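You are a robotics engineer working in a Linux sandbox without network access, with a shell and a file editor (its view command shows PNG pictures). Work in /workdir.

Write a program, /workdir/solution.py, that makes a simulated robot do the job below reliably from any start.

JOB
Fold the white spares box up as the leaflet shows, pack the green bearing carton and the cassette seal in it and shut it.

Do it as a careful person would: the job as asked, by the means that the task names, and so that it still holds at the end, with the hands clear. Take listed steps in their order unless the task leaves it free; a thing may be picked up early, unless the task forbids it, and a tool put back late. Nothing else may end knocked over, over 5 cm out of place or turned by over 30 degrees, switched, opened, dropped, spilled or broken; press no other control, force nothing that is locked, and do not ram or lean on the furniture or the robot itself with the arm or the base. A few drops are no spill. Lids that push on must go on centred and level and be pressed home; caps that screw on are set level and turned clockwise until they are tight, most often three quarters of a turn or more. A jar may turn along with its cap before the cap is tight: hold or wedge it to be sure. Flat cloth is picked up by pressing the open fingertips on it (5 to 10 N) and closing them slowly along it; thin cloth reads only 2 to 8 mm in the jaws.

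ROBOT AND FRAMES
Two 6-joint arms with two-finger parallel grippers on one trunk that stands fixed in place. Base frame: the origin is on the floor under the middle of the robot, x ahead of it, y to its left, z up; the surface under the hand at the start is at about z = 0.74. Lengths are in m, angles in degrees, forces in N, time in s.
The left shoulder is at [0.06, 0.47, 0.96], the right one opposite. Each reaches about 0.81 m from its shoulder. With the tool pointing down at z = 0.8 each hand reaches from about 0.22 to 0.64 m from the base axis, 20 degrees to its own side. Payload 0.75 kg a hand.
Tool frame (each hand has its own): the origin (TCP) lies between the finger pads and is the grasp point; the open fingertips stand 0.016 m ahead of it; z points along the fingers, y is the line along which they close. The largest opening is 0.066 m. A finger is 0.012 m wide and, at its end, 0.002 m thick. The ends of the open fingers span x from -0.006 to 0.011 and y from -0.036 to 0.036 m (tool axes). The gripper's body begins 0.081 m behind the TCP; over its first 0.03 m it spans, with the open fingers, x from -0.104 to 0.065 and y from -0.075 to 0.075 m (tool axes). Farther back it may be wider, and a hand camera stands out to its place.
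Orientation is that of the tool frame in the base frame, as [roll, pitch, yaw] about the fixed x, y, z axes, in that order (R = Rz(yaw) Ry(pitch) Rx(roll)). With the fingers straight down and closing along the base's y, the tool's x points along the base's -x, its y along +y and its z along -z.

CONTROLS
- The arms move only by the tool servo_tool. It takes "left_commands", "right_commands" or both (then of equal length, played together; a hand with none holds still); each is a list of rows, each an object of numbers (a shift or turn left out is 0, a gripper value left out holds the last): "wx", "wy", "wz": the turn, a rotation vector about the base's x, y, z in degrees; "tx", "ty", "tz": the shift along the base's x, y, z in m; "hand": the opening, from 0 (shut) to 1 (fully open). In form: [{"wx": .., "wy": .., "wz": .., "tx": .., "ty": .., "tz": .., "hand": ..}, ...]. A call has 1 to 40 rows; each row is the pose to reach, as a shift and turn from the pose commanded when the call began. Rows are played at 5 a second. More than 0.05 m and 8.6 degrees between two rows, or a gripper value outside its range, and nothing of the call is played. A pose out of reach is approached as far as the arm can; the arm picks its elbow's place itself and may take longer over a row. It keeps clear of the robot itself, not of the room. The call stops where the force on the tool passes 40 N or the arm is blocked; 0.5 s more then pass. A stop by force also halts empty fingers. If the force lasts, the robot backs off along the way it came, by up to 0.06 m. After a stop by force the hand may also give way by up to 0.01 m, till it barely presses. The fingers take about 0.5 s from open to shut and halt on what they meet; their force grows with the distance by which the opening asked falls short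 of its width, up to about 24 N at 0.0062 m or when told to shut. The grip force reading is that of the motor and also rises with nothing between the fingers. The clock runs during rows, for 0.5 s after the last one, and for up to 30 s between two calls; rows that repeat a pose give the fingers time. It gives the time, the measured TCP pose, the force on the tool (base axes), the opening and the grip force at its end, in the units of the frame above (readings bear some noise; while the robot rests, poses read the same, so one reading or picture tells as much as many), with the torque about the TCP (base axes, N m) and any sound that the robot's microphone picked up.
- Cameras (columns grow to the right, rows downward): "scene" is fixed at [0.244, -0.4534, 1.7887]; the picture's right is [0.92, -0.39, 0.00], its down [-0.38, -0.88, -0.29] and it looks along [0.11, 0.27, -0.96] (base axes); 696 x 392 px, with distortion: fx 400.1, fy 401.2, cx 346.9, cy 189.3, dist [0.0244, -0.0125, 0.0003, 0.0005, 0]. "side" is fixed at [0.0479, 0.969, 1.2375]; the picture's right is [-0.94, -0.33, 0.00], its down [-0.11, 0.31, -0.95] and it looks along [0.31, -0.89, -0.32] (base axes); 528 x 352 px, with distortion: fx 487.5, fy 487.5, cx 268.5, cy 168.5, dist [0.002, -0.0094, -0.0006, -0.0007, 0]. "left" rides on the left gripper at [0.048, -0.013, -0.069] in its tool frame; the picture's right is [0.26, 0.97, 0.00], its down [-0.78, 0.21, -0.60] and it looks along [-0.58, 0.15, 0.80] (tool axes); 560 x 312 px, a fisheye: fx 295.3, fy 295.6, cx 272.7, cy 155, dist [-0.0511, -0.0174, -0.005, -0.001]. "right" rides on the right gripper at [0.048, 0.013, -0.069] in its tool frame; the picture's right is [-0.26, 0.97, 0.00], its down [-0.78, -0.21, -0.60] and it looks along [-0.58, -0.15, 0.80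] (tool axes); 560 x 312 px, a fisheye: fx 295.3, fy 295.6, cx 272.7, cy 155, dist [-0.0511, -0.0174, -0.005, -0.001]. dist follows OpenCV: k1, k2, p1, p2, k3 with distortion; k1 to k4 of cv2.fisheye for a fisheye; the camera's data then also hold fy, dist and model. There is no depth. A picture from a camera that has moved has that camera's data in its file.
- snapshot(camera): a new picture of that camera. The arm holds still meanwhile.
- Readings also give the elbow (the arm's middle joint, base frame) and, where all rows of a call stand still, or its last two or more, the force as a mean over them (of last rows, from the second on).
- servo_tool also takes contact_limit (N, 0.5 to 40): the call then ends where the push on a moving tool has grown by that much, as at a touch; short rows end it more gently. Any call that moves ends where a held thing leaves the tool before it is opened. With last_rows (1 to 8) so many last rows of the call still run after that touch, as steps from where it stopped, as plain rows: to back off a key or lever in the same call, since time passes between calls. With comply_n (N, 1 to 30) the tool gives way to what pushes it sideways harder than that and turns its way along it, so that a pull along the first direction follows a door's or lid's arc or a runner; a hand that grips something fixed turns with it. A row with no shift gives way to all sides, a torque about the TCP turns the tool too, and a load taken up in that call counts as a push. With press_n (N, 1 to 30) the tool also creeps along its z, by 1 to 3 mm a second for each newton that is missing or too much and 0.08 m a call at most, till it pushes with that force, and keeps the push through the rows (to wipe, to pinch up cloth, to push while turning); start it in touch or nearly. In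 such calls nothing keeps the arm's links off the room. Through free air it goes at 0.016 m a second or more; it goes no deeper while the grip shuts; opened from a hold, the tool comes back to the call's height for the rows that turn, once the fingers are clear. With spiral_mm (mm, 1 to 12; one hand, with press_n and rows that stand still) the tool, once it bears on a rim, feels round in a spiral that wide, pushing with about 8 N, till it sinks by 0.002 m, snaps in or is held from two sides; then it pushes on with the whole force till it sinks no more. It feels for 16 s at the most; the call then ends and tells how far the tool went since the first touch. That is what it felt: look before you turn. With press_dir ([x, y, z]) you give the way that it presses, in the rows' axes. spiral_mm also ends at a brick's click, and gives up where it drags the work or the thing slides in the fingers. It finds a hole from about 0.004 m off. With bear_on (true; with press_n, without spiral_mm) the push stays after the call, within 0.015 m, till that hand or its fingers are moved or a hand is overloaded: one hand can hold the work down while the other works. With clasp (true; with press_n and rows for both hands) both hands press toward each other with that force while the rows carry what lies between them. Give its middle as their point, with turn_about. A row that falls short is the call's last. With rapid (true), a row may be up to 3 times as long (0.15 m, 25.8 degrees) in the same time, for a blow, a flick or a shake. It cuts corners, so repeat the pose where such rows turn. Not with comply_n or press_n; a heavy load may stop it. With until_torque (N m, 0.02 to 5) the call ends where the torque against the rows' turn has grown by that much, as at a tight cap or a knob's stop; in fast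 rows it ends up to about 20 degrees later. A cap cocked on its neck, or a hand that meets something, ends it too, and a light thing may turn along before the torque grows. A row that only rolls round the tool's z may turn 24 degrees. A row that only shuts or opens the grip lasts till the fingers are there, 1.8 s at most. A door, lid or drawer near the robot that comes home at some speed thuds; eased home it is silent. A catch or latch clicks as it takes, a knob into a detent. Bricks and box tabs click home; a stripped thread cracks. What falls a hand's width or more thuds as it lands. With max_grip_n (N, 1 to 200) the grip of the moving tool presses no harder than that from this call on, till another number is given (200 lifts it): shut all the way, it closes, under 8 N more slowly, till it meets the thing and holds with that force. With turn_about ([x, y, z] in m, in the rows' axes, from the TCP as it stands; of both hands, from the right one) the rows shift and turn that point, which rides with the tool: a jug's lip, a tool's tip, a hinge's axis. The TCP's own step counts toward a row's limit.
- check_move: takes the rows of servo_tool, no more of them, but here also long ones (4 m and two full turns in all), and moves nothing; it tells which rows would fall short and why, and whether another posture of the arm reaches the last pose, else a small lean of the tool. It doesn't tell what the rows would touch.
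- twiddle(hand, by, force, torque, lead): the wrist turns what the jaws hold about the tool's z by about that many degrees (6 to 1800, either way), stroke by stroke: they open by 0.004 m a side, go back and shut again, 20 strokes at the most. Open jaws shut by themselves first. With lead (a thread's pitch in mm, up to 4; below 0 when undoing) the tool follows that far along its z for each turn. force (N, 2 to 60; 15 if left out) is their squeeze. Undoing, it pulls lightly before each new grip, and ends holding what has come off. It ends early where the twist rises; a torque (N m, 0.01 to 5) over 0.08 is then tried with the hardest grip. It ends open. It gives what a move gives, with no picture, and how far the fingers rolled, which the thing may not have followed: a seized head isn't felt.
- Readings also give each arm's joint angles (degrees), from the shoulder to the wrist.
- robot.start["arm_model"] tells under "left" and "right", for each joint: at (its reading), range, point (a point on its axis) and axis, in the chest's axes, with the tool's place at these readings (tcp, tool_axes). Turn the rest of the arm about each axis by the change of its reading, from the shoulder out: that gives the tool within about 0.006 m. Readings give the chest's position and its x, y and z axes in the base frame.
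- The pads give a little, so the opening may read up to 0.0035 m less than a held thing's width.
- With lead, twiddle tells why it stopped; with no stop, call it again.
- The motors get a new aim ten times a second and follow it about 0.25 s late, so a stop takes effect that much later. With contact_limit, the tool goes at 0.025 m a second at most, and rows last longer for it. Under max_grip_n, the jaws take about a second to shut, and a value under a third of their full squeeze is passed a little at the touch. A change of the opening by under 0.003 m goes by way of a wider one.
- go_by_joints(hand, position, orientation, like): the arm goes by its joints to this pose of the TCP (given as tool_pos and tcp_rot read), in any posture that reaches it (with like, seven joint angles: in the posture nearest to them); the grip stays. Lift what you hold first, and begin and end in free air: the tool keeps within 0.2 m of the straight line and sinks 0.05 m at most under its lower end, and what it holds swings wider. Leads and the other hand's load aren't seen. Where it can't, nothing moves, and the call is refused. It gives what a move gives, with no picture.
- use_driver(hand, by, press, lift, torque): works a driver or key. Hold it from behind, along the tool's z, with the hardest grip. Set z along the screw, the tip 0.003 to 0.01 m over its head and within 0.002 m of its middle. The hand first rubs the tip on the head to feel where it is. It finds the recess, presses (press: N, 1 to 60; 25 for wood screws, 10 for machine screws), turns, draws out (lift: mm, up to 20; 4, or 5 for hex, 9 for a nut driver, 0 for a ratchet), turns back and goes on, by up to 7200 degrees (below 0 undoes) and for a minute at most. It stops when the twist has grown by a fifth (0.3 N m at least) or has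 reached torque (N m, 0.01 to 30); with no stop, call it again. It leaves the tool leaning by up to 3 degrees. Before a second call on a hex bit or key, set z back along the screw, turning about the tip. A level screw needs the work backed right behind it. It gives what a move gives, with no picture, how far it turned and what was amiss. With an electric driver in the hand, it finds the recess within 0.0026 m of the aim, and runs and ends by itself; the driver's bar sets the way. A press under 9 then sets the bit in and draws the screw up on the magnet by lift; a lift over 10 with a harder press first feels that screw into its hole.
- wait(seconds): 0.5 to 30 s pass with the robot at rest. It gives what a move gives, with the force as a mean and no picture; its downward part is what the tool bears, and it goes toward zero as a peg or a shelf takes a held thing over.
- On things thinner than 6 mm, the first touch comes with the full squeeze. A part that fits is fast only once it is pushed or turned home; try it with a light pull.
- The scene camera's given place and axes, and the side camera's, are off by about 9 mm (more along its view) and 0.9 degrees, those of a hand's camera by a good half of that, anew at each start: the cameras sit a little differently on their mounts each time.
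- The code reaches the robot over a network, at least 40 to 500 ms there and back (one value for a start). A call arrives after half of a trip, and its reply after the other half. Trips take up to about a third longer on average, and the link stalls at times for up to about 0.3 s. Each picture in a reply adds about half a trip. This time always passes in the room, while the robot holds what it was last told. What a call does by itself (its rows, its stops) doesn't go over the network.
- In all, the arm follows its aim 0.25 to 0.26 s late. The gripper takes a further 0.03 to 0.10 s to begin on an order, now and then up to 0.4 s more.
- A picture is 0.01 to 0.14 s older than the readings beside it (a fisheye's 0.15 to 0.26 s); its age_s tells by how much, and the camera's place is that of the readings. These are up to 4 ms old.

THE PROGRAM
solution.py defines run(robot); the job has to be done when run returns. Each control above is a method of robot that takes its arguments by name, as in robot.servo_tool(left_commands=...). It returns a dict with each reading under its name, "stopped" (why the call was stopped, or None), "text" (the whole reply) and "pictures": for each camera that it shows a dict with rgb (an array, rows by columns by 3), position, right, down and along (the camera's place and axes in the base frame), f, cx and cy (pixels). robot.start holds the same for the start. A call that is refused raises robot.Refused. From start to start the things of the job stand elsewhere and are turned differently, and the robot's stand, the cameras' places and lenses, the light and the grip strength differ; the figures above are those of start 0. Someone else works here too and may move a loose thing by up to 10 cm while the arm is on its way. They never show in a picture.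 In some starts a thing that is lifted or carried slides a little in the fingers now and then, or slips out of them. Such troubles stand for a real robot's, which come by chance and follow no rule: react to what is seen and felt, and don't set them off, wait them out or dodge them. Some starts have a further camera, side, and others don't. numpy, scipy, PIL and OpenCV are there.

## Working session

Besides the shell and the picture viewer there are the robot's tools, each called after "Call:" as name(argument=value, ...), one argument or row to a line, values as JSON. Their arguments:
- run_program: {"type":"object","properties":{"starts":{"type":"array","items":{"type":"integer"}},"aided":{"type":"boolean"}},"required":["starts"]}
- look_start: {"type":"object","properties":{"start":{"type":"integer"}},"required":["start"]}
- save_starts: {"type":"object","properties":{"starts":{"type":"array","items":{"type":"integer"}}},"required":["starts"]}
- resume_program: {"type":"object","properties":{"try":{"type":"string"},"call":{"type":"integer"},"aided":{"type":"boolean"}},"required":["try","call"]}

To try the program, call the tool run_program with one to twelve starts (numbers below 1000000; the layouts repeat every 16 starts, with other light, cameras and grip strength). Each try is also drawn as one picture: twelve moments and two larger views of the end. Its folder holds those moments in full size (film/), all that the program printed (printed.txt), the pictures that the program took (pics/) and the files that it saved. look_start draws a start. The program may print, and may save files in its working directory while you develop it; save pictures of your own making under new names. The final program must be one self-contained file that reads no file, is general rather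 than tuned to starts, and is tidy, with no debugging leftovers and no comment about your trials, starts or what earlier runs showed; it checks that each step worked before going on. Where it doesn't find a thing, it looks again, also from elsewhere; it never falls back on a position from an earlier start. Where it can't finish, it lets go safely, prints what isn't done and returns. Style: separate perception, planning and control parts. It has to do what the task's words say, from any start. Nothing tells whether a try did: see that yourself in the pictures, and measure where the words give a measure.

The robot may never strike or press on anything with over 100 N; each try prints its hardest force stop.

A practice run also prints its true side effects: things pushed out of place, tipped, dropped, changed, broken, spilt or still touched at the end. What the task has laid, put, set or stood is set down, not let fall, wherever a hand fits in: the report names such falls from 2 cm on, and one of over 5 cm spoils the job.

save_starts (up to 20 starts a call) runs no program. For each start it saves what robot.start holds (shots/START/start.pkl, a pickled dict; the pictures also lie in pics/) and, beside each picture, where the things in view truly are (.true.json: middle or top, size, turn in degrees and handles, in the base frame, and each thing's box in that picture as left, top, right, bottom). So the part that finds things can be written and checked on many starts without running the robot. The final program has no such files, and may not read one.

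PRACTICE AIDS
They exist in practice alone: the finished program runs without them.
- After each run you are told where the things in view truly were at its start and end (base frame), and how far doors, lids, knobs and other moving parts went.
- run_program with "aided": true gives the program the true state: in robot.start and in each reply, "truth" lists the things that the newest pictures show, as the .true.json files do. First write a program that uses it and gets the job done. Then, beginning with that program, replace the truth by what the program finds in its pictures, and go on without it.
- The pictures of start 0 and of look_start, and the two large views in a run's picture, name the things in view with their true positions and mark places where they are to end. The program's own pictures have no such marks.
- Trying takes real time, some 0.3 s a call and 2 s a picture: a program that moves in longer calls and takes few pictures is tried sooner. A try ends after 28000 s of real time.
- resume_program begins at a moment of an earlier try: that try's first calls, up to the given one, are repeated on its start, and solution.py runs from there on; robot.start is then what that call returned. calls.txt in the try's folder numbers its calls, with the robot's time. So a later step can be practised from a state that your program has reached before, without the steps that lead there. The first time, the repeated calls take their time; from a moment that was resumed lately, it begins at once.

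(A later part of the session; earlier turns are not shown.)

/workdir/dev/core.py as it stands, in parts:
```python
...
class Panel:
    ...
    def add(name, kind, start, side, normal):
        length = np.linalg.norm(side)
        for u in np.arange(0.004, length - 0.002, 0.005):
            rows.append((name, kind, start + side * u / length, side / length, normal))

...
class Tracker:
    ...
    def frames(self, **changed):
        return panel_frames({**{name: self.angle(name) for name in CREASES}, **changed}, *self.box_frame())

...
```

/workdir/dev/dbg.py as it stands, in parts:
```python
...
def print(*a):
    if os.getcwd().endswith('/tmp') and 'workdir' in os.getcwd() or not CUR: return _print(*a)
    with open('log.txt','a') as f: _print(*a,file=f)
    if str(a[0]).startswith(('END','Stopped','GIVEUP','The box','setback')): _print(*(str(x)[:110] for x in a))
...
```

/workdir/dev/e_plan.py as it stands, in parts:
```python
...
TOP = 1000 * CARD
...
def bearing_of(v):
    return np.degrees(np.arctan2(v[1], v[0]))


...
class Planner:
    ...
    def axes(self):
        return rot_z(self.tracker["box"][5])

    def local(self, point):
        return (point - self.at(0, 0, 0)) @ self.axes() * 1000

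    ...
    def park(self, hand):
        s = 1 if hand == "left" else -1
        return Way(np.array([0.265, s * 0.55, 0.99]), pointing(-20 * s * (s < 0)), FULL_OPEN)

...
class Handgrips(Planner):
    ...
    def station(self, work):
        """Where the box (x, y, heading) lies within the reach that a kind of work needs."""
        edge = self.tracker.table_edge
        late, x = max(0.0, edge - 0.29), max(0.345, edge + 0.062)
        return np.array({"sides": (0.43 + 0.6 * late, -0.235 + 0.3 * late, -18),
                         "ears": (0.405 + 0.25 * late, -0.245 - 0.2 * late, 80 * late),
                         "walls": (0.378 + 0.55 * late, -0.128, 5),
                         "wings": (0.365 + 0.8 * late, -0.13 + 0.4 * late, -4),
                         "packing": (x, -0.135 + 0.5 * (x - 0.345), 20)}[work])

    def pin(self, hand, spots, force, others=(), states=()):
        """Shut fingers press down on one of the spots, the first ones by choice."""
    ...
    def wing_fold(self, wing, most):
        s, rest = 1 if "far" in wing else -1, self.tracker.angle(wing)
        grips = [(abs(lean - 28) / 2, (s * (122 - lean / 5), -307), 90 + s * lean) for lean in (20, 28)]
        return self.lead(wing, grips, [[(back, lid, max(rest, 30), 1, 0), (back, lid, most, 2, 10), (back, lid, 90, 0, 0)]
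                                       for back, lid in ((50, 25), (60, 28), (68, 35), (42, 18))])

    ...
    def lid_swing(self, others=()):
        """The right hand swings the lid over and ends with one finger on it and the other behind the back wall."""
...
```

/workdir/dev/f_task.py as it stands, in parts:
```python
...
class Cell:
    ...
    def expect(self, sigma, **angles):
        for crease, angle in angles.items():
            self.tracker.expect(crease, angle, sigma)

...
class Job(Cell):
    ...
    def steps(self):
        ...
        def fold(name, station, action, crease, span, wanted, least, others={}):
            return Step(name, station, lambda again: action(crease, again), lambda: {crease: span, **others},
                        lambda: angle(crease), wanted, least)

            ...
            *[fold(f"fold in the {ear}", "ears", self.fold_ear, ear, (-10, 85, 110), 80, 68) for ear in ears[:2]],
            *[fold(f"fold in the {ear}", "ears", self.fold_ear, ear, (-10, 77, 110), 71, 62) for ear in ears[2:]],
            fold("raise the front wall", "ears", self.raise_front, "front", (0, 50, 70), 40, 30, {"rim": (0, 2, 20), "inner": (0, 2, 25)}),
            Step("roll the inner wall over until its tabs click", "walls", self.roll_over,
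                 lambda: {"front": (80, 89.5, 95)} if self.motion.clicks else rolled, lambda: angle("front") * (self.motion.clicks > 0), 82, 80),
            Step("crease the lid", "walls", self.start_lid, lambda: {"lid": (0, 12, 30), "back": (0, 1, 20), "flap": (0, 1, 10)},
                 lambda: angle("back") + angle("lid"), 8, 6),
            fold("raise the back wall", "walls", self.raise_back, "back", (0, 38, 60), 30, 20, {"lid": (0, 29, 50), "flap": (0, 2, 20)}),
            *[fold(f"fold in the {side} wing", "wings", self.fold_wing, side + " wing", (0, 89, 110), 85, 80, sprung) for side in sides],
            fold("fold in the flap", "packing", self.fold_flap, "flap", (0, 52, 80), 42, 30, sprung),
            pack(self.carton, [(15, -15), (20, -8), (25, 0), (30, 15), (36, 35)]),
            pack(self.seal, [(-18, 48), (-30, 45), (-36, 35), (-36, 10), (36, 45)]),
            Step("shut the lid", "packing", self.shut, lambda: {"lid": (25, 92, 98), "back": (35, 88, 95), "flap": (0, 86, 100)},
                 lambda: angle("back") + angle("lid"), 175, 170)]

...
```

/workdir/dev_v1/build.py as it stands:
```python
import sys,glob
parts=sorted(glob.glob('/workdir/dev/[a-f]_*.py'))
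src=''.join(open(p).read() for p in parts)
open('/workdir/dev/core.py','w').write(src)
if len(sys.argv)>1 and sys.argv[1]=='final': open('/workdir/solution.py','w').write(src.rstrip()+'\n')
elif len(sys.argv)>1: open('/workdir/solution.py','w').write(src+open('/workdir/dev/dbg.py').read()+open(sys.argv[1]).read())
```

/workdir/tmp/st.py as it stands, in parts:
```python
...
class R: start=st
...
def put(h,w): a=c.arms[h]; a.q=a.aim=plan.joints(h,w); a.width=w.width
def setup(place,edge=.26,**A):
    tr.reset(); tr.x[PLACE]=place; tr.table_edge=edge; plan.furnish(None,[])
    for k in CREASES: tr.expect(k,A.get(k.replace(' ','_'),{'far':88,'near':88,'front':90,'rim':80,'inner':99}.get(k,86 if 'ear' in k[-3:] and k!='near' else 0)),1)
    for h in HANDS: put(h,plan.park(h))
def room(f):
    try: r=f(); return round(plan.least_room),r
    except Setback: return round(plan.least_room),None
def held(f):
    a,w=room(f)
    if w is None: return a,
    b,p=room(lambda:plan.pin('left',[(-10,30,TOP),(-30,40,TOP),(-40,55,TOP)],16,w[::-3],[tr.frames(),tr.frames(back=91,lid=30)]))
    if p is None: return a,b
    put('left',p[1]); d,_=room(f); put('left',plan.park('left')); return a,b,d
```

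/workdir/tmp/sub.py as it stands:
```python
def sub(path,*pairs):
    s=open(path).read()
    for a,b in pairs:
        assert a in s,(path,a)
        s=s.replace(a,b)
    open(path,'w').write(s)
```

```bash
cd /workdir && cat dev/d_control.py; cat tmp/st.py; cat tmp/s6.py
```

```text
# ======================================================================================
# Control: fingertip paths, with the joints' sag and friction made up for
# ======================================================================================

ROW_TIME = 0.2
SAG = np.array([0, 2.2, 1.8, 6.0, 2.5, 0])
FRICTION = np.array([0.15, 0.0, 0.25, 0.1, 0.2, 0.15])
LOAD_FRICTION = np.array([0, 1.8, 1.1, 3.0, 2.0, 0])
STIFFNESS = np.array([43, 265, 227, 10, 37, 10])


class Way:
    """A waypoint: the point between the fingertips, the tool's axes, the opening and the force that
    the tips are to exert (None: as before), and the time to stay there."""

    def __init__(self, tip=None, R=None, width=None, push=None, pause=0.0):
        self.tip, self.R, self.width, self.push, self.pause = tip, R, width, push, pause

    def by(self, shift=0.0, **changed):
        return Way(**{**vars(self), "tip": self.tip + shift, **changed})


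class Arm:
    """What one arm reads, what it is meant to do, and what it was told in order to do so."""

    def __init__(self, hand, start):
        self.hand = hand
        self.kin = Kinematics(start["arm_model"][hand], np.array(start["chest position"]))
        self.read(start)
        self.aim_width = self.width
        self.anchor()

    def read(self, reply):
        R = Rotation.from_euler("xyz", reply[self.hand + "_tcp_rot"], degrees=True).as_matrix()
        self.q = self.kin.inverse(np.array(reply[self.hand + "_tool_pos"]), R)
        self.width = reply[self.hand + "_width"]
        self.force = np.array(reply[self.hand + "_force"])

    def anchor(self):
        """Take the measured posture as the aim."""
        self.aim, self.lag, self.push, self.adrift = self.q.copy(), np.zeros(6), np.zeros(3), True
        self.told = self.kin.forward(self.command_for(self.q, self.lag, self.push))[:2]

    def command_for(self, q, lag, push):
        levers = self.kin.levers(q)
        tcp, R, points, axes = self.kin.forward(q)
        bend = np.degrees(np.cross(axes, tcp + R[:, 2] * TIP_AHEAD - points) @ push / STIFFNESS)
        return q + bend - SAG * levers + lag * (FRICTION + LOAD_FRICTION * np.abs(levers))

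    def learn(self, before):
        """After a move through free air, put what is left of the error down to the commanded pose."""
        error = self.q - self.aim
        if not self.adrift:
            stuck_short = (np.abs(self.q - before) < 0.1) & (error * self.lag > 0)
            error = np.where(stuck_short, 0, np.clip(0.8 * error, -0.6, 0.6))
        self.told, self.adrift = self.kin.forward(self.kin.inverse(*self.told) + error)[:2], False


class Motion:
    """Plays fingertip paths, given in the true frame that the tracker has worked out."""

    def __init__(self, robot, arms, tracker):
        self.robot, self.arms, self.tracker = robot, arms, tracker
        self.reply, self.clicks = robot.start, 0

    def call(self, name, **arguments):
        self.reply = getattr(self.robot, name)(**arguments)
        self.clicks += self.reply["text"].count("click")
        if "left_tool_pos" in self.reply:
            for arm in self.arms.values():
                arm.read(self.reply)
        return self.reply

    def pose(self, hand):
        """Where the fingertips are."""
        return self.tracker.tip_pose(hand, self.arms[hand].q)

    def aim(self, hand):
        """Where the fingertips are meant to be."""
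        return self.tracker.tip_pose(hand, self.arms[hand].aim)

    def rows_of(self, hand, ways, speed, spin, each=None):
        """Cut a path into steps of one row's time."""
        (tip, R), width, push, steps = self.aim(hand), self.arms[hand].aim_width, self.arms[hand].push, []
        for way in ways:
            shift = np.zeros(3) if way.tip is None else np.asarray(way.tip) - tip
            swing = np.zeros(3) if way.R is None else to_rotvec(way.R @ R.T)
            grow = 0 if way.width is None else way.width - width
            load = np.zeros(3) if way.push is None else np.asarray(way.push) - push
            seconds = each or max(np.linalg.norm(shift) / speed, np.linalg.norm(swing) / spin,
                                  np.linalg.norm(load) / 15, 0.01)
            count = int(np.ceil(seconds / ROW_TIME))
            steps += [(tip + shift * u, from_rotvec(swing * u) @ R, width + grow * u, push + load * u)
                      for u in np.arange(1, count + 1) / count]
            steps += steps[-1:] * round(way.pause / ROW_TIME)
            tip, R, width, push = steps[-1]
        return steps

    def move(self, speed=0.12, spin=28, free=(), **paths):
        """Play the hands' paths together. Hands named in `free` end in free air, so their error is learnt."""
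        self.play({hand: self.rows_of(hand, ways, speed, spin) for hand, ways in paths.items()}, free)

    def together(self, seconds, **paths):
        """Play paths of equally many waypoints in step with each other."""
        self.play({hand: self.rows_of(hand, ways, None, None, seconds / len(ways)) for hand, ways in paths.items()})

    def play(self, steps, free=()):
        count = max(map(len, steps.values()))
        plans, before = {}, {hand: self.arms[hand].q.copy() for hand in steps}
        for hand, rows in steps.items():
            arm, plans[hand] = self.arms[hand], []
            lag, last = arm.lag, arm.q if hand in free else arm.aim
            for tip, R, width, push in rows + rows[-1:] * (count - len(rows)):
                q = self.tracker.joints_for(hand, tip, R)
                if arm.kin.margin(q) < -4:
                    raise Setback(f"the {hand} hand cannot reach {np.round(tip, 3)}")
                lag, last = np.clip(lag + (q - last) / 0.12, -1, 1), q
                plans[hand].append((q, lag, width, push, arm.kin.forward(arm.command_for(q, lag, push))[:2]))
        self.send(plans)
        for hand in free:
            self.arms[hand].learn(before[hand])

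    def send(self, plans):
        """Send the planned rows, 40 a call, halving any step that is too long for one row."""
        hands, rows = list(plans), []
        last = {hand: self.arms[hand].told for hand in hands}
        for entries in zip(*plans.values()):
            entries = dict(zip(hands, entries))
            gaps = {h: (e[4][0] - last[h][0], to_rotvec(e[4][1] @ last[h][1].T)) for h, e in entries.items()}
            parts = int(max(max(np.linalg.norm(d) / 0.049, np.linalg.norm(w) / 8.4) for d, w in gaps.values())) + 1
            rows += [{h: (*entries[h][:4], (last[h][0] + d * u, from_rotvec(w * u) @ last[h][1]))
                      for h, (d, w) in gaps.items()} for u in np.arange(1, parts + 1) / parts]
            last = {hand: entries[hand][4] for hand in hands}
        for first in range(0, len(rows), 40):
            batch, commands = rows[first:first + 40], {}
            for hand in hands:
                p0, R0 = self.arms[hand].told
                commands[hand + "_commands"] = [
                    dict(zip(("tx", "ty", "tz", "wx", "wy", "wz", "hand"),
                             map(float, (*(p - p0), *to_rotvec(R @ R0.T), np.clip(width / FULL_OPEN, 0, 1)))))
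                    for _, _, width, _, (p, R) in (row[hand] for row in batch)]
            reply = self.call("servo_tool", **commands)
            for hand in hands:
                arm = self.arms[hand]
                arm.aim, arm.lag, arm.aim_width, arm.push, arm.told = batch[-1][hand]
            if reply["stopped"] or "out of reach" in reply["text"]:
                for arm in self.arms.values():
                    arm.anchor()
                raise Setback(reply["stopped"] or "a pose is out of reach")

    def ease(self, hand):
        """Let friction hold a pressing arm without the motors straining against it."""
        arm = self.arms[hand]
        self.send({hand: [(arm.aim, 0 * arm.lag, arm.aim_width, arm.push,
                           arm.kin.forward(arm.command_for(arm.aim, 0 * arm.lag, arm.push))[:2])]})

    def settle(self, tolerance=0.0012, tries=4, **targets):
        """Correct hands in free air until their fingertips are at the target points."""
        for _ in range(tries):
            off = [hand for hand, tip in targets.items() if np.linalg.norm(self.pose(hand)[0] - tip) > tolerance]
            if not off:
                return
            self.move(free=off, **{hand: [Way(targets[hand])] for hand in off})

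    def go(self, speed=0.15, tolerance=None, **paths):
        """Move through free air, and settle at the end if a tolerance is given."""
        self.move(speed=speed, spin=35, free=list(paths), **paths)
        if tolerance:
            self.settle(tolerance, **{hand: self.aim(hand)[0] for hand in paths})


import sys; sys.path.insert(0,'/workdir/dev')
from core import *
import pickle
st=pickle.load(open('/workdir/shots/11/start.pkl','rb'))
class R: start=st
c=Job(R); tr,plan=c.tracker,c.plan
def put(h,w): a=c.arms[h]; a.q=a.aim=plan.joints(h,w); a.width=w.width
def setup(place,edge=.26,**A):
    tr.reset(); tr.x[PLACE]=place; tr.table_edge=edge; plan.furnish(None,[])
    for k in CREASES: tr.expect(k,A.get(k.replace(' ','_'),{'far':88,'near':88,'front':90,'rim':80,'inner':99}.get(k,86 if 'ear' in k[-3:] and k!='near' else 0)),1)
    for h in HANDS: put(h,plan.park(h))
def room(f):
    try: r=f(); return round(plan.least_room),r
    except Setback: return round(plan.least_room),None
def held(f):
    a,w=room(f)
    if w is None: return a,
    b,p=room(lambda:plan.pin('left',[(-10,30,TOP),(-30,40,TOP),(-40,55,TOP)],16,w[::-3],[tr.frames(),tr.frames(back=91,lid=30)]))
    if p is None: return a,b
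    put('left',p[1]); d,_=room(f); put('left',plan.park('left')); return a,b,d
from st import *
def desc(w): R=plan.axes().T@w.R; return f'tip {plan.local(w.tip).round()} z {R[:,2].round(2)} br {bearing_of(-R[:,0]):.0f}'
for edge,place in [(.26,(.37,-.13,8)),(.26,(.37,-.13,4)),(.26,(.37,-.13,12)),(.26,(.38,-.14,8)),(.26,(.36,-.12,8)),(.26,(.38,-.12,8)),(.26,(.36,-.14,8)),(.34,(.405,-.125,8)),(.34,(.415,-.115,8)),(.34,(.415,-.135,8))]:
  for rim,inner in ((2,2),(34,72)):
    setup(place,edge,front=50,rim=rim,inner=inner)
    a,w=room(plan.roll)
    if w is None: print(place,a); continue
    b,p=room(lambda:plan.pin('right',[(-20,y,TOP) for y in (-20,-40,-60)],18,w[:2:-2]))
    if p: put('right',p[1])
    a2,w=room(plan.roll); put('left',w[-1].by(width=.008)); put('right',plan.park('right'))
    for k,v in (('front',90),('rim',68),('inner',111)): tr.expect(k,v,1)
    d,r=room(plan.ridge_press)
    print(place,'roll',a,b,a2,desc(w[-1]),'| press',d,desc(r[1]) if r else '')
  setup(place,edge); print('      lid',held(plan.lid_start),end=' ')
  setup(place,edge,lid=14); print('back',held(plan.back_raise))
setup(place,edge,front=50,rim=34,inner=72); print(np.array(plan.roll_course()).round())
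```

```bash
cd /workdir && cat dev/dbg.py | head -170; cat tmp/lg.sh; tmp/lg.sh 058_start11 1 200 170 | tail -120
```

```text
# ---- development aids
import pickle, time, glob, os, traceback
np.set_printoptions(precision=4,suppress=True,linewidth=170)
TRUE={'front wall':'front','wall top':'rim','inner wall':'inner','back wall':'back','lid':'lid','lid flap':'flap','left side':'far','right side':'near','left front ear':'far front ear','right front ear':'near front ear','left back ear':'far back ear','right back ear':'near back ear','left lid wing':'far wing','right lid wing':'near wing'}
def things(o):
    t=o.get('truth',[]); return t['things'] if isinstance(t,dict) else t
def true_angles(o): return {TRUE[t['name'][17:]]:t['now'] for t in things(o) if t['name'][17:] in TRUE}
def true_box(o):
    for t in things(o):
        if t['name']=='white spares box': return np.array([*t['centre'],wrap(t['yaw']-180),t['tilt']])
def short(n): return ''.join(w[0] for w in n.split()) if ' ' in n else n
def overlay(tr,cams,scale=2):
    out=[];k=0; ag=tr.agree
    for cam in cams:
        im=cv2.resize(cam.rgb[...,::-1].copy(),None,fx=scale,fy=scale,interpolation=cv2.INTER_CUBIC)
        idx,px,mark=cam.marks
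        for u,a,m in zip(px,ag[k:k+len(idx)],mark): cv2.circle(im,tuple(((u+.5)*scale-.5).round().astype(int)),1,[(0,255,0),(255,255,0),(255,0,0),(0,255,255)][m] if a else (0,0,255),-1)
        k+=len(idx); out.append(im)
    return out
class Logged:
    def __init__(s,robot,n=0): s.r=robot; s.start=robot.start; s.Refused=robot.Refused; s.n=n; s.pics={}
    def __getattr__(s,name):
        def f(**k):
            o=getattr(s.r,name)(**k); s.n+=1
            if name=='snapshot': s.pics[k['camera']]=o
            if o.get('stopped') or any(w in o['text'] for w in('sound','reach','heard','click')): print('   !',s.n,(o.get('stopped') or '')[:80],[l[:90] for l in o['text'].split('\n') if not l.startswith(('left_','right_','chest','time','stop')) and 'joints allow' not in l])
            return o
        return f
CUR=[]; SHOWN={}; VERB=[1]; KEEP=[1]
def N(): return CUR[0].motion.robot.n
_est=Tracker.estimate
def _est2(s,cams,doubts):
    if not CUR: return _est(s,cams,doubts)
    o=CUR[0].motion.robot.pics.get('scene',{}); A=true_angles(o); b=true_box(o)
    if KEEP[0]:
        light=[{k:v for k,v in vars(c).items() if k not in('tints','warm','plain','light','marks')}|{'hid':np.packbits(np.isnan(c.light))} for c in cams]
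        pickle.dump((s,light,doubts,A,b),open(f'es_{N():03d}.pkl','wb'))
    t=time.time(); e=_est(s,cams,doubts)
    sh=[]
    for c in cams:
        er,H,w=s.measure_box(c,0.003,F_PANEL>=0); m=c.marks[2]!=GROOVE; sh.append(f'{c.name[0]}{((np.abs(er)<2)&(w>0))[m].mean() if m.any() else 0:.2f}/{m.sum()}')
    out=f'{N():4d}  est {" ".join(sh)} box {(s.x[PLACE]*[1e3,1e3,1]).round(1)}'
    if b is not None: out+=f' err {((s.x[PLACE]-b[[0,1,3]])*[1e3,1e3,1]).round(1)}'
    for k in CREASES:
        if k in doubts or abs(s.angle(k)-A.get(k,s.angle(k)))>5: out+=f' {short(k)}={s.angle(k):.0f}~{s.spread(k)[0]:.1f}'+(f'({share(e,k):.2f})' if k in doubts else '')+(f'T{A[k]:.0f}' if k in A else '')
    print(out+f' {time.time()-t:.1f}s'); return e
Tracker.estimate=_est2
_fb=Tracker.fit_box
def save(c,tag):
    rb=c.motion.robot; rep=c.motion.reply; c.motion.robot=c.motion.reply=None
    c.saved_at=rep.get('time_s',0); pickle.dump((c,rb.n),open(f'ck_{tag}.pkl','wb')); c.motion.robot,c.motion.reply=rb,rep
class _U(pickle.Unpickler):
    def find_class(s,m,n): return globals()[n] if n in globals() and not m.startswith(('numpy','scipy','builtins')) else super().find_class(m,n)
def _dumps_ok():
    import sys,types
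    m=Tracker.__module__
    if m not in sys.modules or not hasattr(sys.modules[m],'Tracker'):
        mod=types.ModuleType('solx'); mod.__dict__.update(globals()); sys.modules['solx']=mod
        for v in list(globals().values()):
            if isinstance(v,type) and v.__module__==m: v.__module__='solx'
def begin(robot,ck=None):
    _dumps_ok(); CUR.clear()
    if ck:
        c,n=_U(open(ck,'rb')).load()
        c.motion.robot=Logged(robot,n); c.motion.reply=robot.start
    else: c=Job(Logged(robot))
    CUR.append(c); return c
def where(c,tag='',hands=HANDS):
    s=f'{N():4d}    {tag}'
    for h in hands:
        p=c.plan.local(c.motion.pose(h)[0]); a=c.plan.local(c.motion.aim(h)[0]); s+=f' | {h[0]} {p.round().astype(int)} e{(p-a).round(1)} F{c.arms[h].force.round().astype(int)} w{c.arms[h].width*1e3:.0f}'
    A=true_angles(c.motion.reply); b=true_box(c.motion.reply)
    if A: s+=' '+' '.join(f'{short(k)}={v:.0f}' for k,v in sorted(A.items()) if abs(v-SHOWN.get(k,0))>1.6)+(f' [{b[0]*1e3:.0f} {b[1]*1e3:.0f} {b[2]*1e3:.0f} {b[3]:.0f} {b[4]:.0f}]' if b is not None else '')
    SHOWN.update({k:v for k,v in A.items() if abs(v-SHOWN.get(k,0))>1.6}); print(s)
_call=Motion.call; _move=Motion.move; INFREE=[0]
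def _move2(s,speed=0.12,spin=28,free=(),**paths):
    if free or not CUR or not VERB[0]: return _move(s,speed,spin,free,**paths)
    if len(paths)==1 and VERB[0]>1:
        (h,ways),=paths.items()
        for k in range(0,len(ways),VERB[0]-1): _move(s,speed,spin,free,**{h:ways[k:k+VERB[0]-1]}); where(CUR[0],f'w{k}',[h])
        return
    _move(s,speed,spin,free,**paths); where(CUR[0],'mv',list(paths))
Motion.move=_move2
_learn=Arm.learn; LAGS=[]; _send=Motion.send
def _learn2(s,before):
    t0=s.told; ad=s.adrift; _learn(s,before)
    LAGS.append((s.hand,N() if CUR else 0,ad,before,s.q.copy(),s.aim.copy(),s.lag.copy(),t0,s.told))
    if CUR and os.path.exists('log.txt'): pickle.dump(LAGS,open('lags.pkl','wb'))
Arm.learn=_learn2
def why(s,hand,q,width,other,frames,touching):
    balls,(middles,turns,halves)=s.balls(hand,q,width),s.blocks; G={'joints':(Kinematics.margin(q)/1000,0)}
    def put(k,a): G[k]=(a.min(),int(a.argmin()))
    put('other',(np.linalg.norm(balls[:,None,:3]-other[:,:3],axis=2)-balls[:,3:]-other[:,3]).min(1)-.012)
    o=np.linalg.norm(np.maximum(np.abs(np.einsum("bki,kij->bkj",balls[:,None,:3]-middles,turns))-halves,0),axis=2)-balls[:,3:]+s.leeway
    for k in range(o.shape[1]): put(f'block{k}',o[:,k])
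    if touching: balls=balls.copy(); balls[FINGER_BALLS,3]=-1
    put('table',balls[:,2]-balls[:,3]-TABLE_Z)
    for name,(R,t) in frames.items():
        sp=(balls[:,:3]-t)@R; b=np.maximum((sp@PANELS[name].normals.T-PANELS[name].limits).max(1),0); put(name,np.hypot(b,sp[:,2])-balls[:,3]-CARD/2)
    return ' '.join(f'{k}:{v[0]*1e3:.0f}(b{v[1]})' for k,v in sorted(G.items(),key=lambda e:e[1])[:2])
_choose=Planner.choose
def _choose2(s,hand,options,others=(),touching=True):
    t=time.time(); who=traceback.extract_stack()[-2].name
    try: r=_choose(s,hand,options,others,touching)
    except Setback:
        print('        choose',who,hand,'failed',round(s.least_room))
        other=s.other_balls(hand,others)
        res=sorted(((min(rs:=[s.room(hand,s.joints(hand,w),w.width,other,f,touching) for w,f in p]),i,rs,p) for i,(_,_,p) in enumerate(options)),key=lambda e:-e[0])
        for _,i,rs,p in res[:2]:
            j=int(np.argmin(rs)); print('          option',i,np.round(rs),'worst q',s.joints(hand,p[j][0]).round(),'tip',s.local(p[j][0].tip).round(),why(s,hand,s.joints(hand,p[j][0]),p[j][0].width,other,p[j][1],touching))
        raise
    way=r if isinstance(r,Way) else r[0]; R=s.axes().T@way.R
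    d=f'{who} {hand} room {s.least_room:.0f} tilt {np.degrees(np.arccos(np.clip(-R[2,2],-1,1))):.0f} to {bearing_of(R[:,2]):.0f} br {bearing_of(-R[:,0]):.0f}'
    if d!=SHOWN.get(who) and (s.least_room<VERB[0]*6 or VERB[0]>1):
        other=s.other_balls(hand,others); p=[o[2] for o in options if o[1] is r][0]; w,f=min(p,key=lambda e:s.room(hand,s.joints(hand,e[0]),e[0].width,other,e[1],touching))
        print(f'        {d} tip {s.local(way.tip).round()} {why(s,hand,s.joints(hand,w),w.width,other,f,touching)} ({time.time()-t:.1f}s)')
    SHOWN[who]=d; return r
Planner.choose=_choose2
_find=Item.find
def _find2(s,cam,limits,within=np.inf):
    r=_find(s,cam,limits,within)
    if CUR:
        T=[t for t in things(CUR[0].motion.robot.pics.get(cam.name,{})) if s.name in t['name']]
        if cam.name!='scene' or not r or SHOWN.get(s.name) is None or np.abs(SHOWN[s.name]-s.place)[:2].max()>.004:
            print(f'{N():4d}    {s.name} by {cam.name}: {r} q{s.quality:.2f}',s.place,'true',(T[0]['centre'],T[0].get('yaw')) if T else '')
        SHOWN[s.name]=s.place
    return r
Item.find=_find2
_co=Job.carry_out
def _co2(s,step):
    k=[x.name for x in s.steps()].index(step.name)
    if 'time_s' not in s.motion.reply: s.motion.call('wait',seconds=0.5)
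    save(s,str(k)); TRIED[0]=0
    print(f'== {k} {step.name}: call {N()} t={s.motion.reply.get("time_s",0):.2f}'); _co(s,step)
    if k>=STOP[0]: raise GiveUp('asked to stop')
Job.carry_out=_co2; STOP=[99]
_att=Job.attempt; TRIED=[0]; TRIES=[99]
def _att2(s,action,doubts=dict):
    if TRIED[0]>=TRIES[0]: raise GiveUp('tries used')
    _att(s,action,doubts); TRIED[0]+='move_box' not in action.__code__.co_names
Job.attempt=_att2
_print=print
def print(*a):
    if os.getcwd().endswith('/tmp') and 'workdir' in os.getcwd() or not CUR: return _print(*a)
    with open('log.txt','a') as f: _print(*a,file=f)
    if str(a[0]).startswith(('END','Stopped','GIVEUP','The box','setback')): _print(*(str(x)[:110] for x in a))
def which(robot,runs):
    t=robot.start.get('time_s',0); best=[]
    for run in runs.split():
        for d in glob.glob(f'/workdir/runs/{run}*'):
            for l in open(d+'/log.txt' if os.path.exists(d+'/log.txt') else d+'/printed.txt'):
                if l.startswith('== '): k=int(l.split()[1]); best.append((abs(float(l.split('t=')[-1])-t),f'{d}/ck_{k}.pkl',k))
    return min(best)[1:]
def auto(ck=None,stop=99,verb=1,steps=99,tries=99):
    def run(robot):
        STOP[0]=stop; VERB[0]=verb; TRIES[0]=tries
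        path,k=which(robot,ck) if isinstance(ck,str) else ck(robot) if ck else (None,0); c=begin(robot,path); print('from',path)
        if not ck: c.run()
        else:
            try:
                for step in c.steps()[k:k+steps]: c.carry_out(step)
            except GiveUp as e: print('GIVEUP',e)
        save(c,'end'); print('END call',N(),'t',c.motion.reply.get('time_s'),{short(k):round(c.tracker.angle(k)) for k in CREASES})
    return run
#!/bin/bash
# lg.sh run from to [width]
sed -e 's/  */ /g' -e 's/ mv |//' -e 's/the force on the tool.*//' -e 's/\[ /[/g' -e 's/ [0-9.]*s$//' /workdir/runs/$1/log.txt | awk "/^== $2 /{f=1} /^== $3 /{f=0} f" | cut -c1-${4:-170}
```

```bash
cd /workdir && tmp/lg.sh 058_start11 10 99 170
```

```text
== 10 crease the lid: call 437 t=1109.50
 440 est s0.91/191 r0.72/124 box [383.2 -142.6 4.9] err [-5.8 0.4 0.9] rim=82~0.0T87 inner=97~0.0T92
 443 r [-98 -21 19] e[-0.4 -0.9 -0.9] F[-2 -3 2] w2 [386 -143 743 5 1]
 444 r [-101 -7 19] e[0. -1.6 -1.1] F[-3 -7 2] w2 [381 -130 743 5 1]
 445 r [-97 -20 20] e[0.3 -0.1 -0.4] F[-4 -6 0] w30 [381 -129 741 5 0]
 448 est s0.90/333 box [376.7 -128.6 5. ] err [-4.3 0.4 0. ]
 451 est s0.92/253 l0.88/69 box [376.6 -128.5 5.1] err [-4.4 0.5 0.1] rim=82~0.0T87
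 454 l [-32 37 3] e[-0.8 1.5 -0.5] F[3 -3 21] w0 [381 -130 741 5 0]
 458 est s0.92/216 r0.98/62 box [375.4 -128.2 5.2] err [-5.6 0.8 0.2] rim=82~0.0T87
 460 r [-3 -366 7] e[-2.7 -2.2 1.8] F[-5 0 28] w65 [380 -129 741 5 0]
 461 r [0 -353 9] e[-0.3 1.4 1.5] F[3 -10 3] w66 [380 -128 741 5 0]
 462 r [1 -351 40] e[1.7 1.9 1.4] F[-1 -8 -5] w66 back=2 lid=5 [380 -127 741 5 0]
 463 r [2 -347 74] e[2.6 2. 1.5] F[-1 -7 -4] w66 back=5 lid=9 [381 -127 741 5 0]
 464 r [2 -336 119] e[2.4 1. 1.6] F[0 -5 -4] w66 back=9 flap=2 lid=13 [381 -127 741 5 0]
 465 r [2 -319 157] e[2.1 -2.8 1.7] F[1 -5 -4] w66 lid=22 [381 -127 741 5 0]
 466 r [2 -284 192] e[1.8 -3.2 2.4] F[0 -4 -2] w66 back=2 lid=44 [381 -127 741 5 0]
 467 r [2 -282 194] e[1.9 -1.8 3.8] F[1 -5 -1] w66 [381 -127 741 5 0]
 468 r [2 -313 157] e[2. 2.9 1.6] F[2 -3 4] w66 back=0 lid=35 [380 -126 741 5 0]
 469 r [2 -333 118] e[2. 3.6 1.3] F[2 -4 3] w66 lid=25 [380 -126 741 5 0]
 470 r [2 -345 75] e[2.4 3.7 2.9] F[2 -7 5] w66 lid=15 [380 -126 741 5 0]
 471 r [2 -350 42] e[2.7 2.7 3.1] F[3 -8 3] w66 flap=0 lid=7 [380 -126 741 5 0]
 476 est s0.89/329 box [375.3 -124.9 5.4] err [-4.7 1.1 0.4] back=0~1.4(0.99)T-0 lid=12~1.7(0.98)T12 flap=-0~1.0(0.96)T0
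 478 est s0.89/329 r0.81/172 box [375.1 -124.9 5.5] err [-4.9 1.1 0.5] back=0~0.9(0.91)T-0 lid=11~1.1(0.89)T12 flap=0~1.0(0.92)T0
== 11 raise the back wall: call 479 t=1207.20
 482 est s0.91/254 l0.88/82 box [374.6 -124.8 5.6] err [-5.4 1.2 0.6] rim=82~0.0T87
 485 l [-32 36 4] e[-0. 1.3 0. ] F[3 -2 20] w0 lid=12 [380 -127 741 5 0]
 489 est s0.93/246 r0.86/95 box [373. -123.9 5.9] err [-6. 1.1 0.9] rim=82~0.0T87
 492 r [-1 -209 234] e[-1.2 0.5 0.7] F[7 1 1] w36 back=44 lid=22 [378 -124 741 5 0]
 497 est s0.75/314 box [372. -122.4 5.3] err [-5. 0.6 0.3] back=37~2.5(0.66)T32 lid=13~2.9(0.63)T18 flap=0~1.9(0.48)T-0
 499 est s0.75/312 r0.84/199 box [371.9 -122.2 5.4] err [-5.1 0.8 0.4] back=33~1.2(0.71)T32 lid=17~1.4(0.67)T18 flap=0~1.9(0.48)T-0
== 12 fold in the far wing: call 500 t=1274.90
 503 est s0.69/212 r0.88/94 box [372.4 -122.3 5.5] err [-4.6 0.7 0.5] rim=82~0.0T87
 506 r [96 -22 18] e[-1.3 -1.8 -1.7] F[12 9 0] w2 back=32 lid=18 [376 -123 743 5 1]
 507 r [84 -45 18] e[-0.9 -1.8 -2.2] F[11 9 1] w2 [368 -132 743 -4 1]
 508 r [97 -21 20] e[-0. -1.4 -0.2] F[7 6 -3] w30 [368 -132 741 -4 0]
 511 est s0.77/273 box [363.8 -131.8 -3.1] err [-4.2 0.2 0.9]
 514 est s0.78/218 l0.95/43 box [364.1 -131.8 -3.2] err [-3.9 0.2 0.8]
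 517 l [-32 35 3] e[-0.7 -0.4 -1.3] F[5 -10 16] w0 [368 -131 741 -4 0]
 521 est s0.84/228 r0.76/138 box [361.6 -127.8 -3.1] err [-4.4 0.2 0.9]
 525 r [93 -151 197] e[0.7 0.2 0.7] F[-8 -4 -1] w36 fw=90 flap=-4 [366 -126 741 -3 0]
 530 est s0.73/266 box [360.6 -124. -3. ] err [-4.4 -0. 0. ] back=37~1.7(0.57)T31 lid=11~2.0(0.49)T17 fw=94~1.1(0.84)T90
== 13 fold in the near wing: call 531 t=1371.60
 choose lead right failed -52
 option 3 [3. -52. 5. 14. 33. 10. 29. 32.] worst q [-18. -23. 157. 62. 53. -48.] tip [-118. -247. 146.] joints:-2(b0) block0:18(b15)
 option 4 [3. -53. 10. 29. 48. 43. 45. 47.] worst q [-18. -25. 158. 62. 53. 134.] tip [-118. -247. 146.] joints:-3(b0) block0:18(b14)
setback: the right hand finds no posture with enough room
 532 est s0.73/266 box [360.5 -124.5 -2.9] err [-4.5 -0.5 0.1] back=37~1.7(0.57)T31 lid=11~2.0(0.49)T17 nw=-0~4.9(0.60)T1
 535 est s0.73/266 r0.65/216 box [360.5 -124.4 -2.9] err [-4.5 -0.4 0.1] back=33~1.0(0.54)T31 lid=15~1.2(0.52)T17 nw=-0~1.7(0.44)T1
 537 est s0.73/266 r0.83/92 box [360.2 -124.6 -2.9] err [-4.8 -0.6 0.1] back=36~1.3(0.58)T31 lid=12~1.6(0.49)T17 nw=1~5.0(0.60)T1
 choose lead right failed -51
 option 3 [4. -51. 5. 14. 33. 10. 29. 32.] worst q [-17. -24. 156. 62. 52. -45.] tip [-118. -246. 146.] joints:-1(b0) block0:19(b3)
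 option 4 [3. -52. 11. 29. 48. 43. 44. 47.] worst q [-17. -26. 157. 61. 52. 136.] tip [-118. -246. 146.] joints:-2(b0) block0:19(b8)
setback: the right hand finds no posture with enough room
 539 est s0.74/266 box [360.4 -124.9 -2.9] err [-4.6 -0.9 0.1] back=37~1.7(0.56)T31 lid=10~2.0(0.48)T17 nw=-0~4.6(0.60)T1
 542 est s0.73/266 r0.67/214 box [360.3 -124.7 -2.9] err [-4.7 -0.7 0.1] back=33~1.3(0.56)T31 lid=15~1.6(0.54)T17 nw=-0~1.9(0.50)T1
 544 est s0.73/266 r0.82/92 box [360.1 -124.7 -2.9] err [-4.9 -0.7 0.1] back=37~1.3(0.58)T31 lid=11~1.6(0.48)T17 nw=-0~4.6(0.60)T1
 choose lead right failed -51
 option 3 [3. -51. 5. 14. 33. 8. 28. 31.] worst q [-18. -24. 156. 62. 53. -47.] tip [-118. -247. 146.] joints:-1(b0) block0:19(b3)
 option 4 [3. -53. 10. 29. 48. 43. 44. 47.] worst q [-17. -26. 158. 61. 53. 134.] tip [-118. -247. 146.] joints:-3(b0) block0:19(b8)
setback: the right hand finds no posture with enough room
 546 est s0.74/266 box [360.2 -125. -2.8] err [-4.8 -1. 0.2] back=35~1.7(0.59)T31 lid=13~2.0(0.52)T17 nw=0~3.9(0.70)T1
 549 est s0.74/266 r0.66/211 box [360.3 -124.6 -2.8] err [-4.7 -0.6 0.2] back=33~1.3(0.57)T31 lid=16~1.6(0.55)T17 nw=-0~2.1(0.58)T1
 552 est s0.76/266 r0.82/94 box [360. -124.7 -2.8] err [-5. -0.7 0.2] back=35~1.3(0.61)T31 lid=13~1.6(0.53)T17 nw=1~3.8(0.70)T1
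GIVEUP tries used
END call 553 t 1470.5 {'front': 87, 'rim': 82, 'inner': 97, 'back': 35, 'lid': 13, 'flap': 0, 'far': 89, 'ffe': 90, 'fbe': 86, 'fw': 94, 'near': 89, 'nfe': 90, 'nbe': 85,
```

```bash
cd /workdir/tmp && cat > s7.py <<'E'
from st import *
import sys
for edge,places in [(.26,[(.365,-.13,-4),(.38,-.13,-4),(.39,-.12,-4),(.38,-.11,-4),(.38,-.13,5),(.39,-.12,5),(.38,-.11,10),(.39,-.13,10),(.40,-.12,0)])]:
  for place in places:
    out=f'{place}'
    for b,l in ((30,15),(37,30)):
        setup(place,edge,back=b,lid=l)
        out+=f' | {b}/{l} far {held(lambda:plan.wing_fold("far wing",158))}'
        tr.expect('far wing',89,1)
        out+=f' near {held(lambda:plan.wing_fold("near wing",158))}'
    print(out,flush=True)
E
OMP_NUM_THREADS=1 timeout 550 python s7.py
```

```text
(0.365, -0.13, -4) | 30/15 far (12, 9, 12) near (-53,) | 37/30 far (11, 9, 11) near (7, 9, 7)
(0.38, -0.13, -4) | 30/15 far (11, 8, 11) near (-51,) | 37/30 far (12, 8, 12) near (8, 8, 8)
(0.39, -0.12, -4) | 30/15 far (10, 8, 10) near (-50,) | 37/30 far (12, 8, 12) near (10, 8, 10)
(0.38, -0.11, -4) | 30/15 far (12, 9, 12) near (-52,) | 37/30 far (8, 9, 8) near (10, 9, 10)
(0.38, -0.13, 5) | 30/15 far (6, 7, 6) near (11, 7, 11) | 37/30 far (6, 7, 6) near (11, 7, 11)
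(0.39, -0.12, 5) | 30/15 far (0, 6, 0) near (12, 6, 12) | 37/30 far (-53,) near (12, 6, 12)
(0.38, -0.11, 10) | 30/15 far (-68,) near (12, 9, 12) | 37/30 far (-68,) near (12, 9, 12)
(0.39, -0.13, 10) | 30/15 far (-68,) near (12, 5, 12) | 37/30 far (-68,) near (12, 5, 12)
(0.4, -0.12, 0) | 30/15 far (12, 7, 12) near (7, 7, 7) | 37/30 far (10, 7, 10) near (12, 7, 12)
```

```bash
cd /workdir/tmp && cat > s7.py <<'E'
from st import *
import sys
def go(edge,place,wing):
    out=f'{edge} {np.round(place,3)} {wing}'
    for b,l in ((30,15),(37,30)):
      res=[]
      for d in ((0,0,0),(.01,.01,3),(-.01,-.01,-3),(.01,-.01,3),(-.01,.01,-3)):
        setup(np.add(place,d),edge,back=b,lid=l)
        res.append(room(lambda:plan.wing_fold(wing+" wing",158))[0])
      out+=f' | {b}/{l} {res}'
    print(out,flush=True)
for edge in (.26,.34):
    tr.table_edge=edge
    S={k:plan.station(k) for k in ('walls','wings','packing')}
    go(edge,S['walls'],'near'); go(edge,S['packing'],'near'); go(edge,S['wings'],'far')
E
OMP_NUM_THREADS=1 timeout 550 python s7.py
```

```text
0.26 [ 0.378 -0.128  5.   ] near | 30/15 [11, 11, 6, 12, 4] | 37/30 [11, 12, 6, 12, 9]
0.26 [ 0.345 -0.135 20.   ] near | 30/15 [12, 11, 12, 12, 12] | 37/30 [12, 11, 12, 12, 12]
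0.26 [ 0.365 -0.13  -4.   ] far | 30/15 [12, 8, 12, 12, 12] | 37/30 [11, 12, 12, 12, 12]
0.34 [ 0.406 -0.128  5.   ] near | 30/15 [10, 12, 10, 12, 9] | 37/30 [12, 12, 11, 12, 12]
0.34 [ 0.402 -0.106 20.   ] near | 30/15 [12, 10, 12, 12, 12] | 37/30 [12, 10, 12, 12, 12]
0.34 [ 0.405 -0.11  -4.   ] far | 30/15 [12, 12, 12, 12, 12] | 37/30 [12, 4, 9, 6, 10]
```

```bash
cd /workdir/tmp && python - <<'E'
from sub import sub
sub('../dev/f_task.py',('''*[fold(f"fold in the {side} wing", "wings", self.fold_wing, side + " wing", (0, 89, 110), 85, 80, sprung) for side in sides],''',
'''*[fold(f"fold in the {wing}", station, self.fold_wing, wing, (0, 89, 110), 85, 80, sprung)
              for wing, station in (("far wing", "wing"), ("near wing", "packing"))],'''))
sub('../dev/e_plan.py',('"wings": (0.365','"wing": (0.365'))
E
cd .. && python dev/build.py && cd tmp && cat > s8.py <<'E'
from st import *
def desc(w): R=plan.axes().T@w.R; return f'tip {plan.local(w.tip).round()} z {R[:,2].round(2)} br {bearing_of(-R[:,0]):.0f}'
for edge in (.26,.34):
    tr.table_edge=edge
    S={k:plan.station(k) for k in ('walls','wing','packing')}
    setup(S['walls'],edge,lid=12); a,w=room(plan.back_raise); print('back',a,desc(w[-7]),held(plan.back_raise))
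    b,p=room(lambda:plan.pin('left',[(-10,30,TOP),(-30,40,TOP),(-40,55,TOP)],16,w[::-3],[tr.frames(),tr.frames(back=91,lid=30)])); put('left',p[1]); a,w=room(plan.back_raise); print('   held',a,desc(w[-7]))
    for b,l in ((30,15),(37,30)):
        setup(S['packing'],edge,back=b,lid=l,far_wing=89); print(b,l,'near',held(lambda:plan.wing_fold('near wing',158)),end=' ')
        tr.expect('near wing',89,1); print('flap',held(plan.flap_fold))
    for b,l in ((34,14),(42,17),(42,31)):
        setup(S['packing'],edge,back=b,lid=l,far_wing=89,near_wing=89,flap=52)
        a,w=room(lambda:plan.lid_swing([plan.park('left')])); print(b,l,'swing',a,desc(w[1]) if w else '')
E
OMP_NUM_THREADS=1 timeout 550 python s8.py
```

```text
back 12 tip [  3.  -7. 237.] z [ 0.12 -0.45 -0.88] br 0 (12, 7, 12)
   held 12 tip [  3.  -7. 237.] z [ 0.12 -0.45 -0.88] br 0
30 15 near (12, 7, 12) flap (12, 5, 12)
37 30 near (12, 7, 12) flap (12, 5, 12)
34 14 swing 4 tip [  -0. -200.   25.] z [-0.    0.72 -0.69] br 180
42 17 swing 12 tip [   0. -191.   37.] z [ 0.    0.72 -0.69] br -0
42 31 swing 12 tip [  -0. -184.   42.] z [ 0.    0.72 -0.69] br -0
back 12 tip [  3.  -7. 237.] z [ 0.12 -0.45 -0.88] br 0 (12, 5, 12)
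   held 12 tip [  3.  -7. 237.] z [ 0.12 -0.45 -0.88] br 0
30 15 near (12, 7, 12) flap (12, 3, 12)
37 30 near (12, 7, 12) flap (12, 3, 12)
34 14 swing 4 tip [  -0. -200.   25.] z [ 0.    0.72 -0.69] br -0
42 17 swing 12 tip [   0. -191.   37.] z [ 0.    0.72 -0.69] br -0
42 31 swing 12 tip [   0. -184.   42.] z [ 0.    0.72 -0.69] br -0
```

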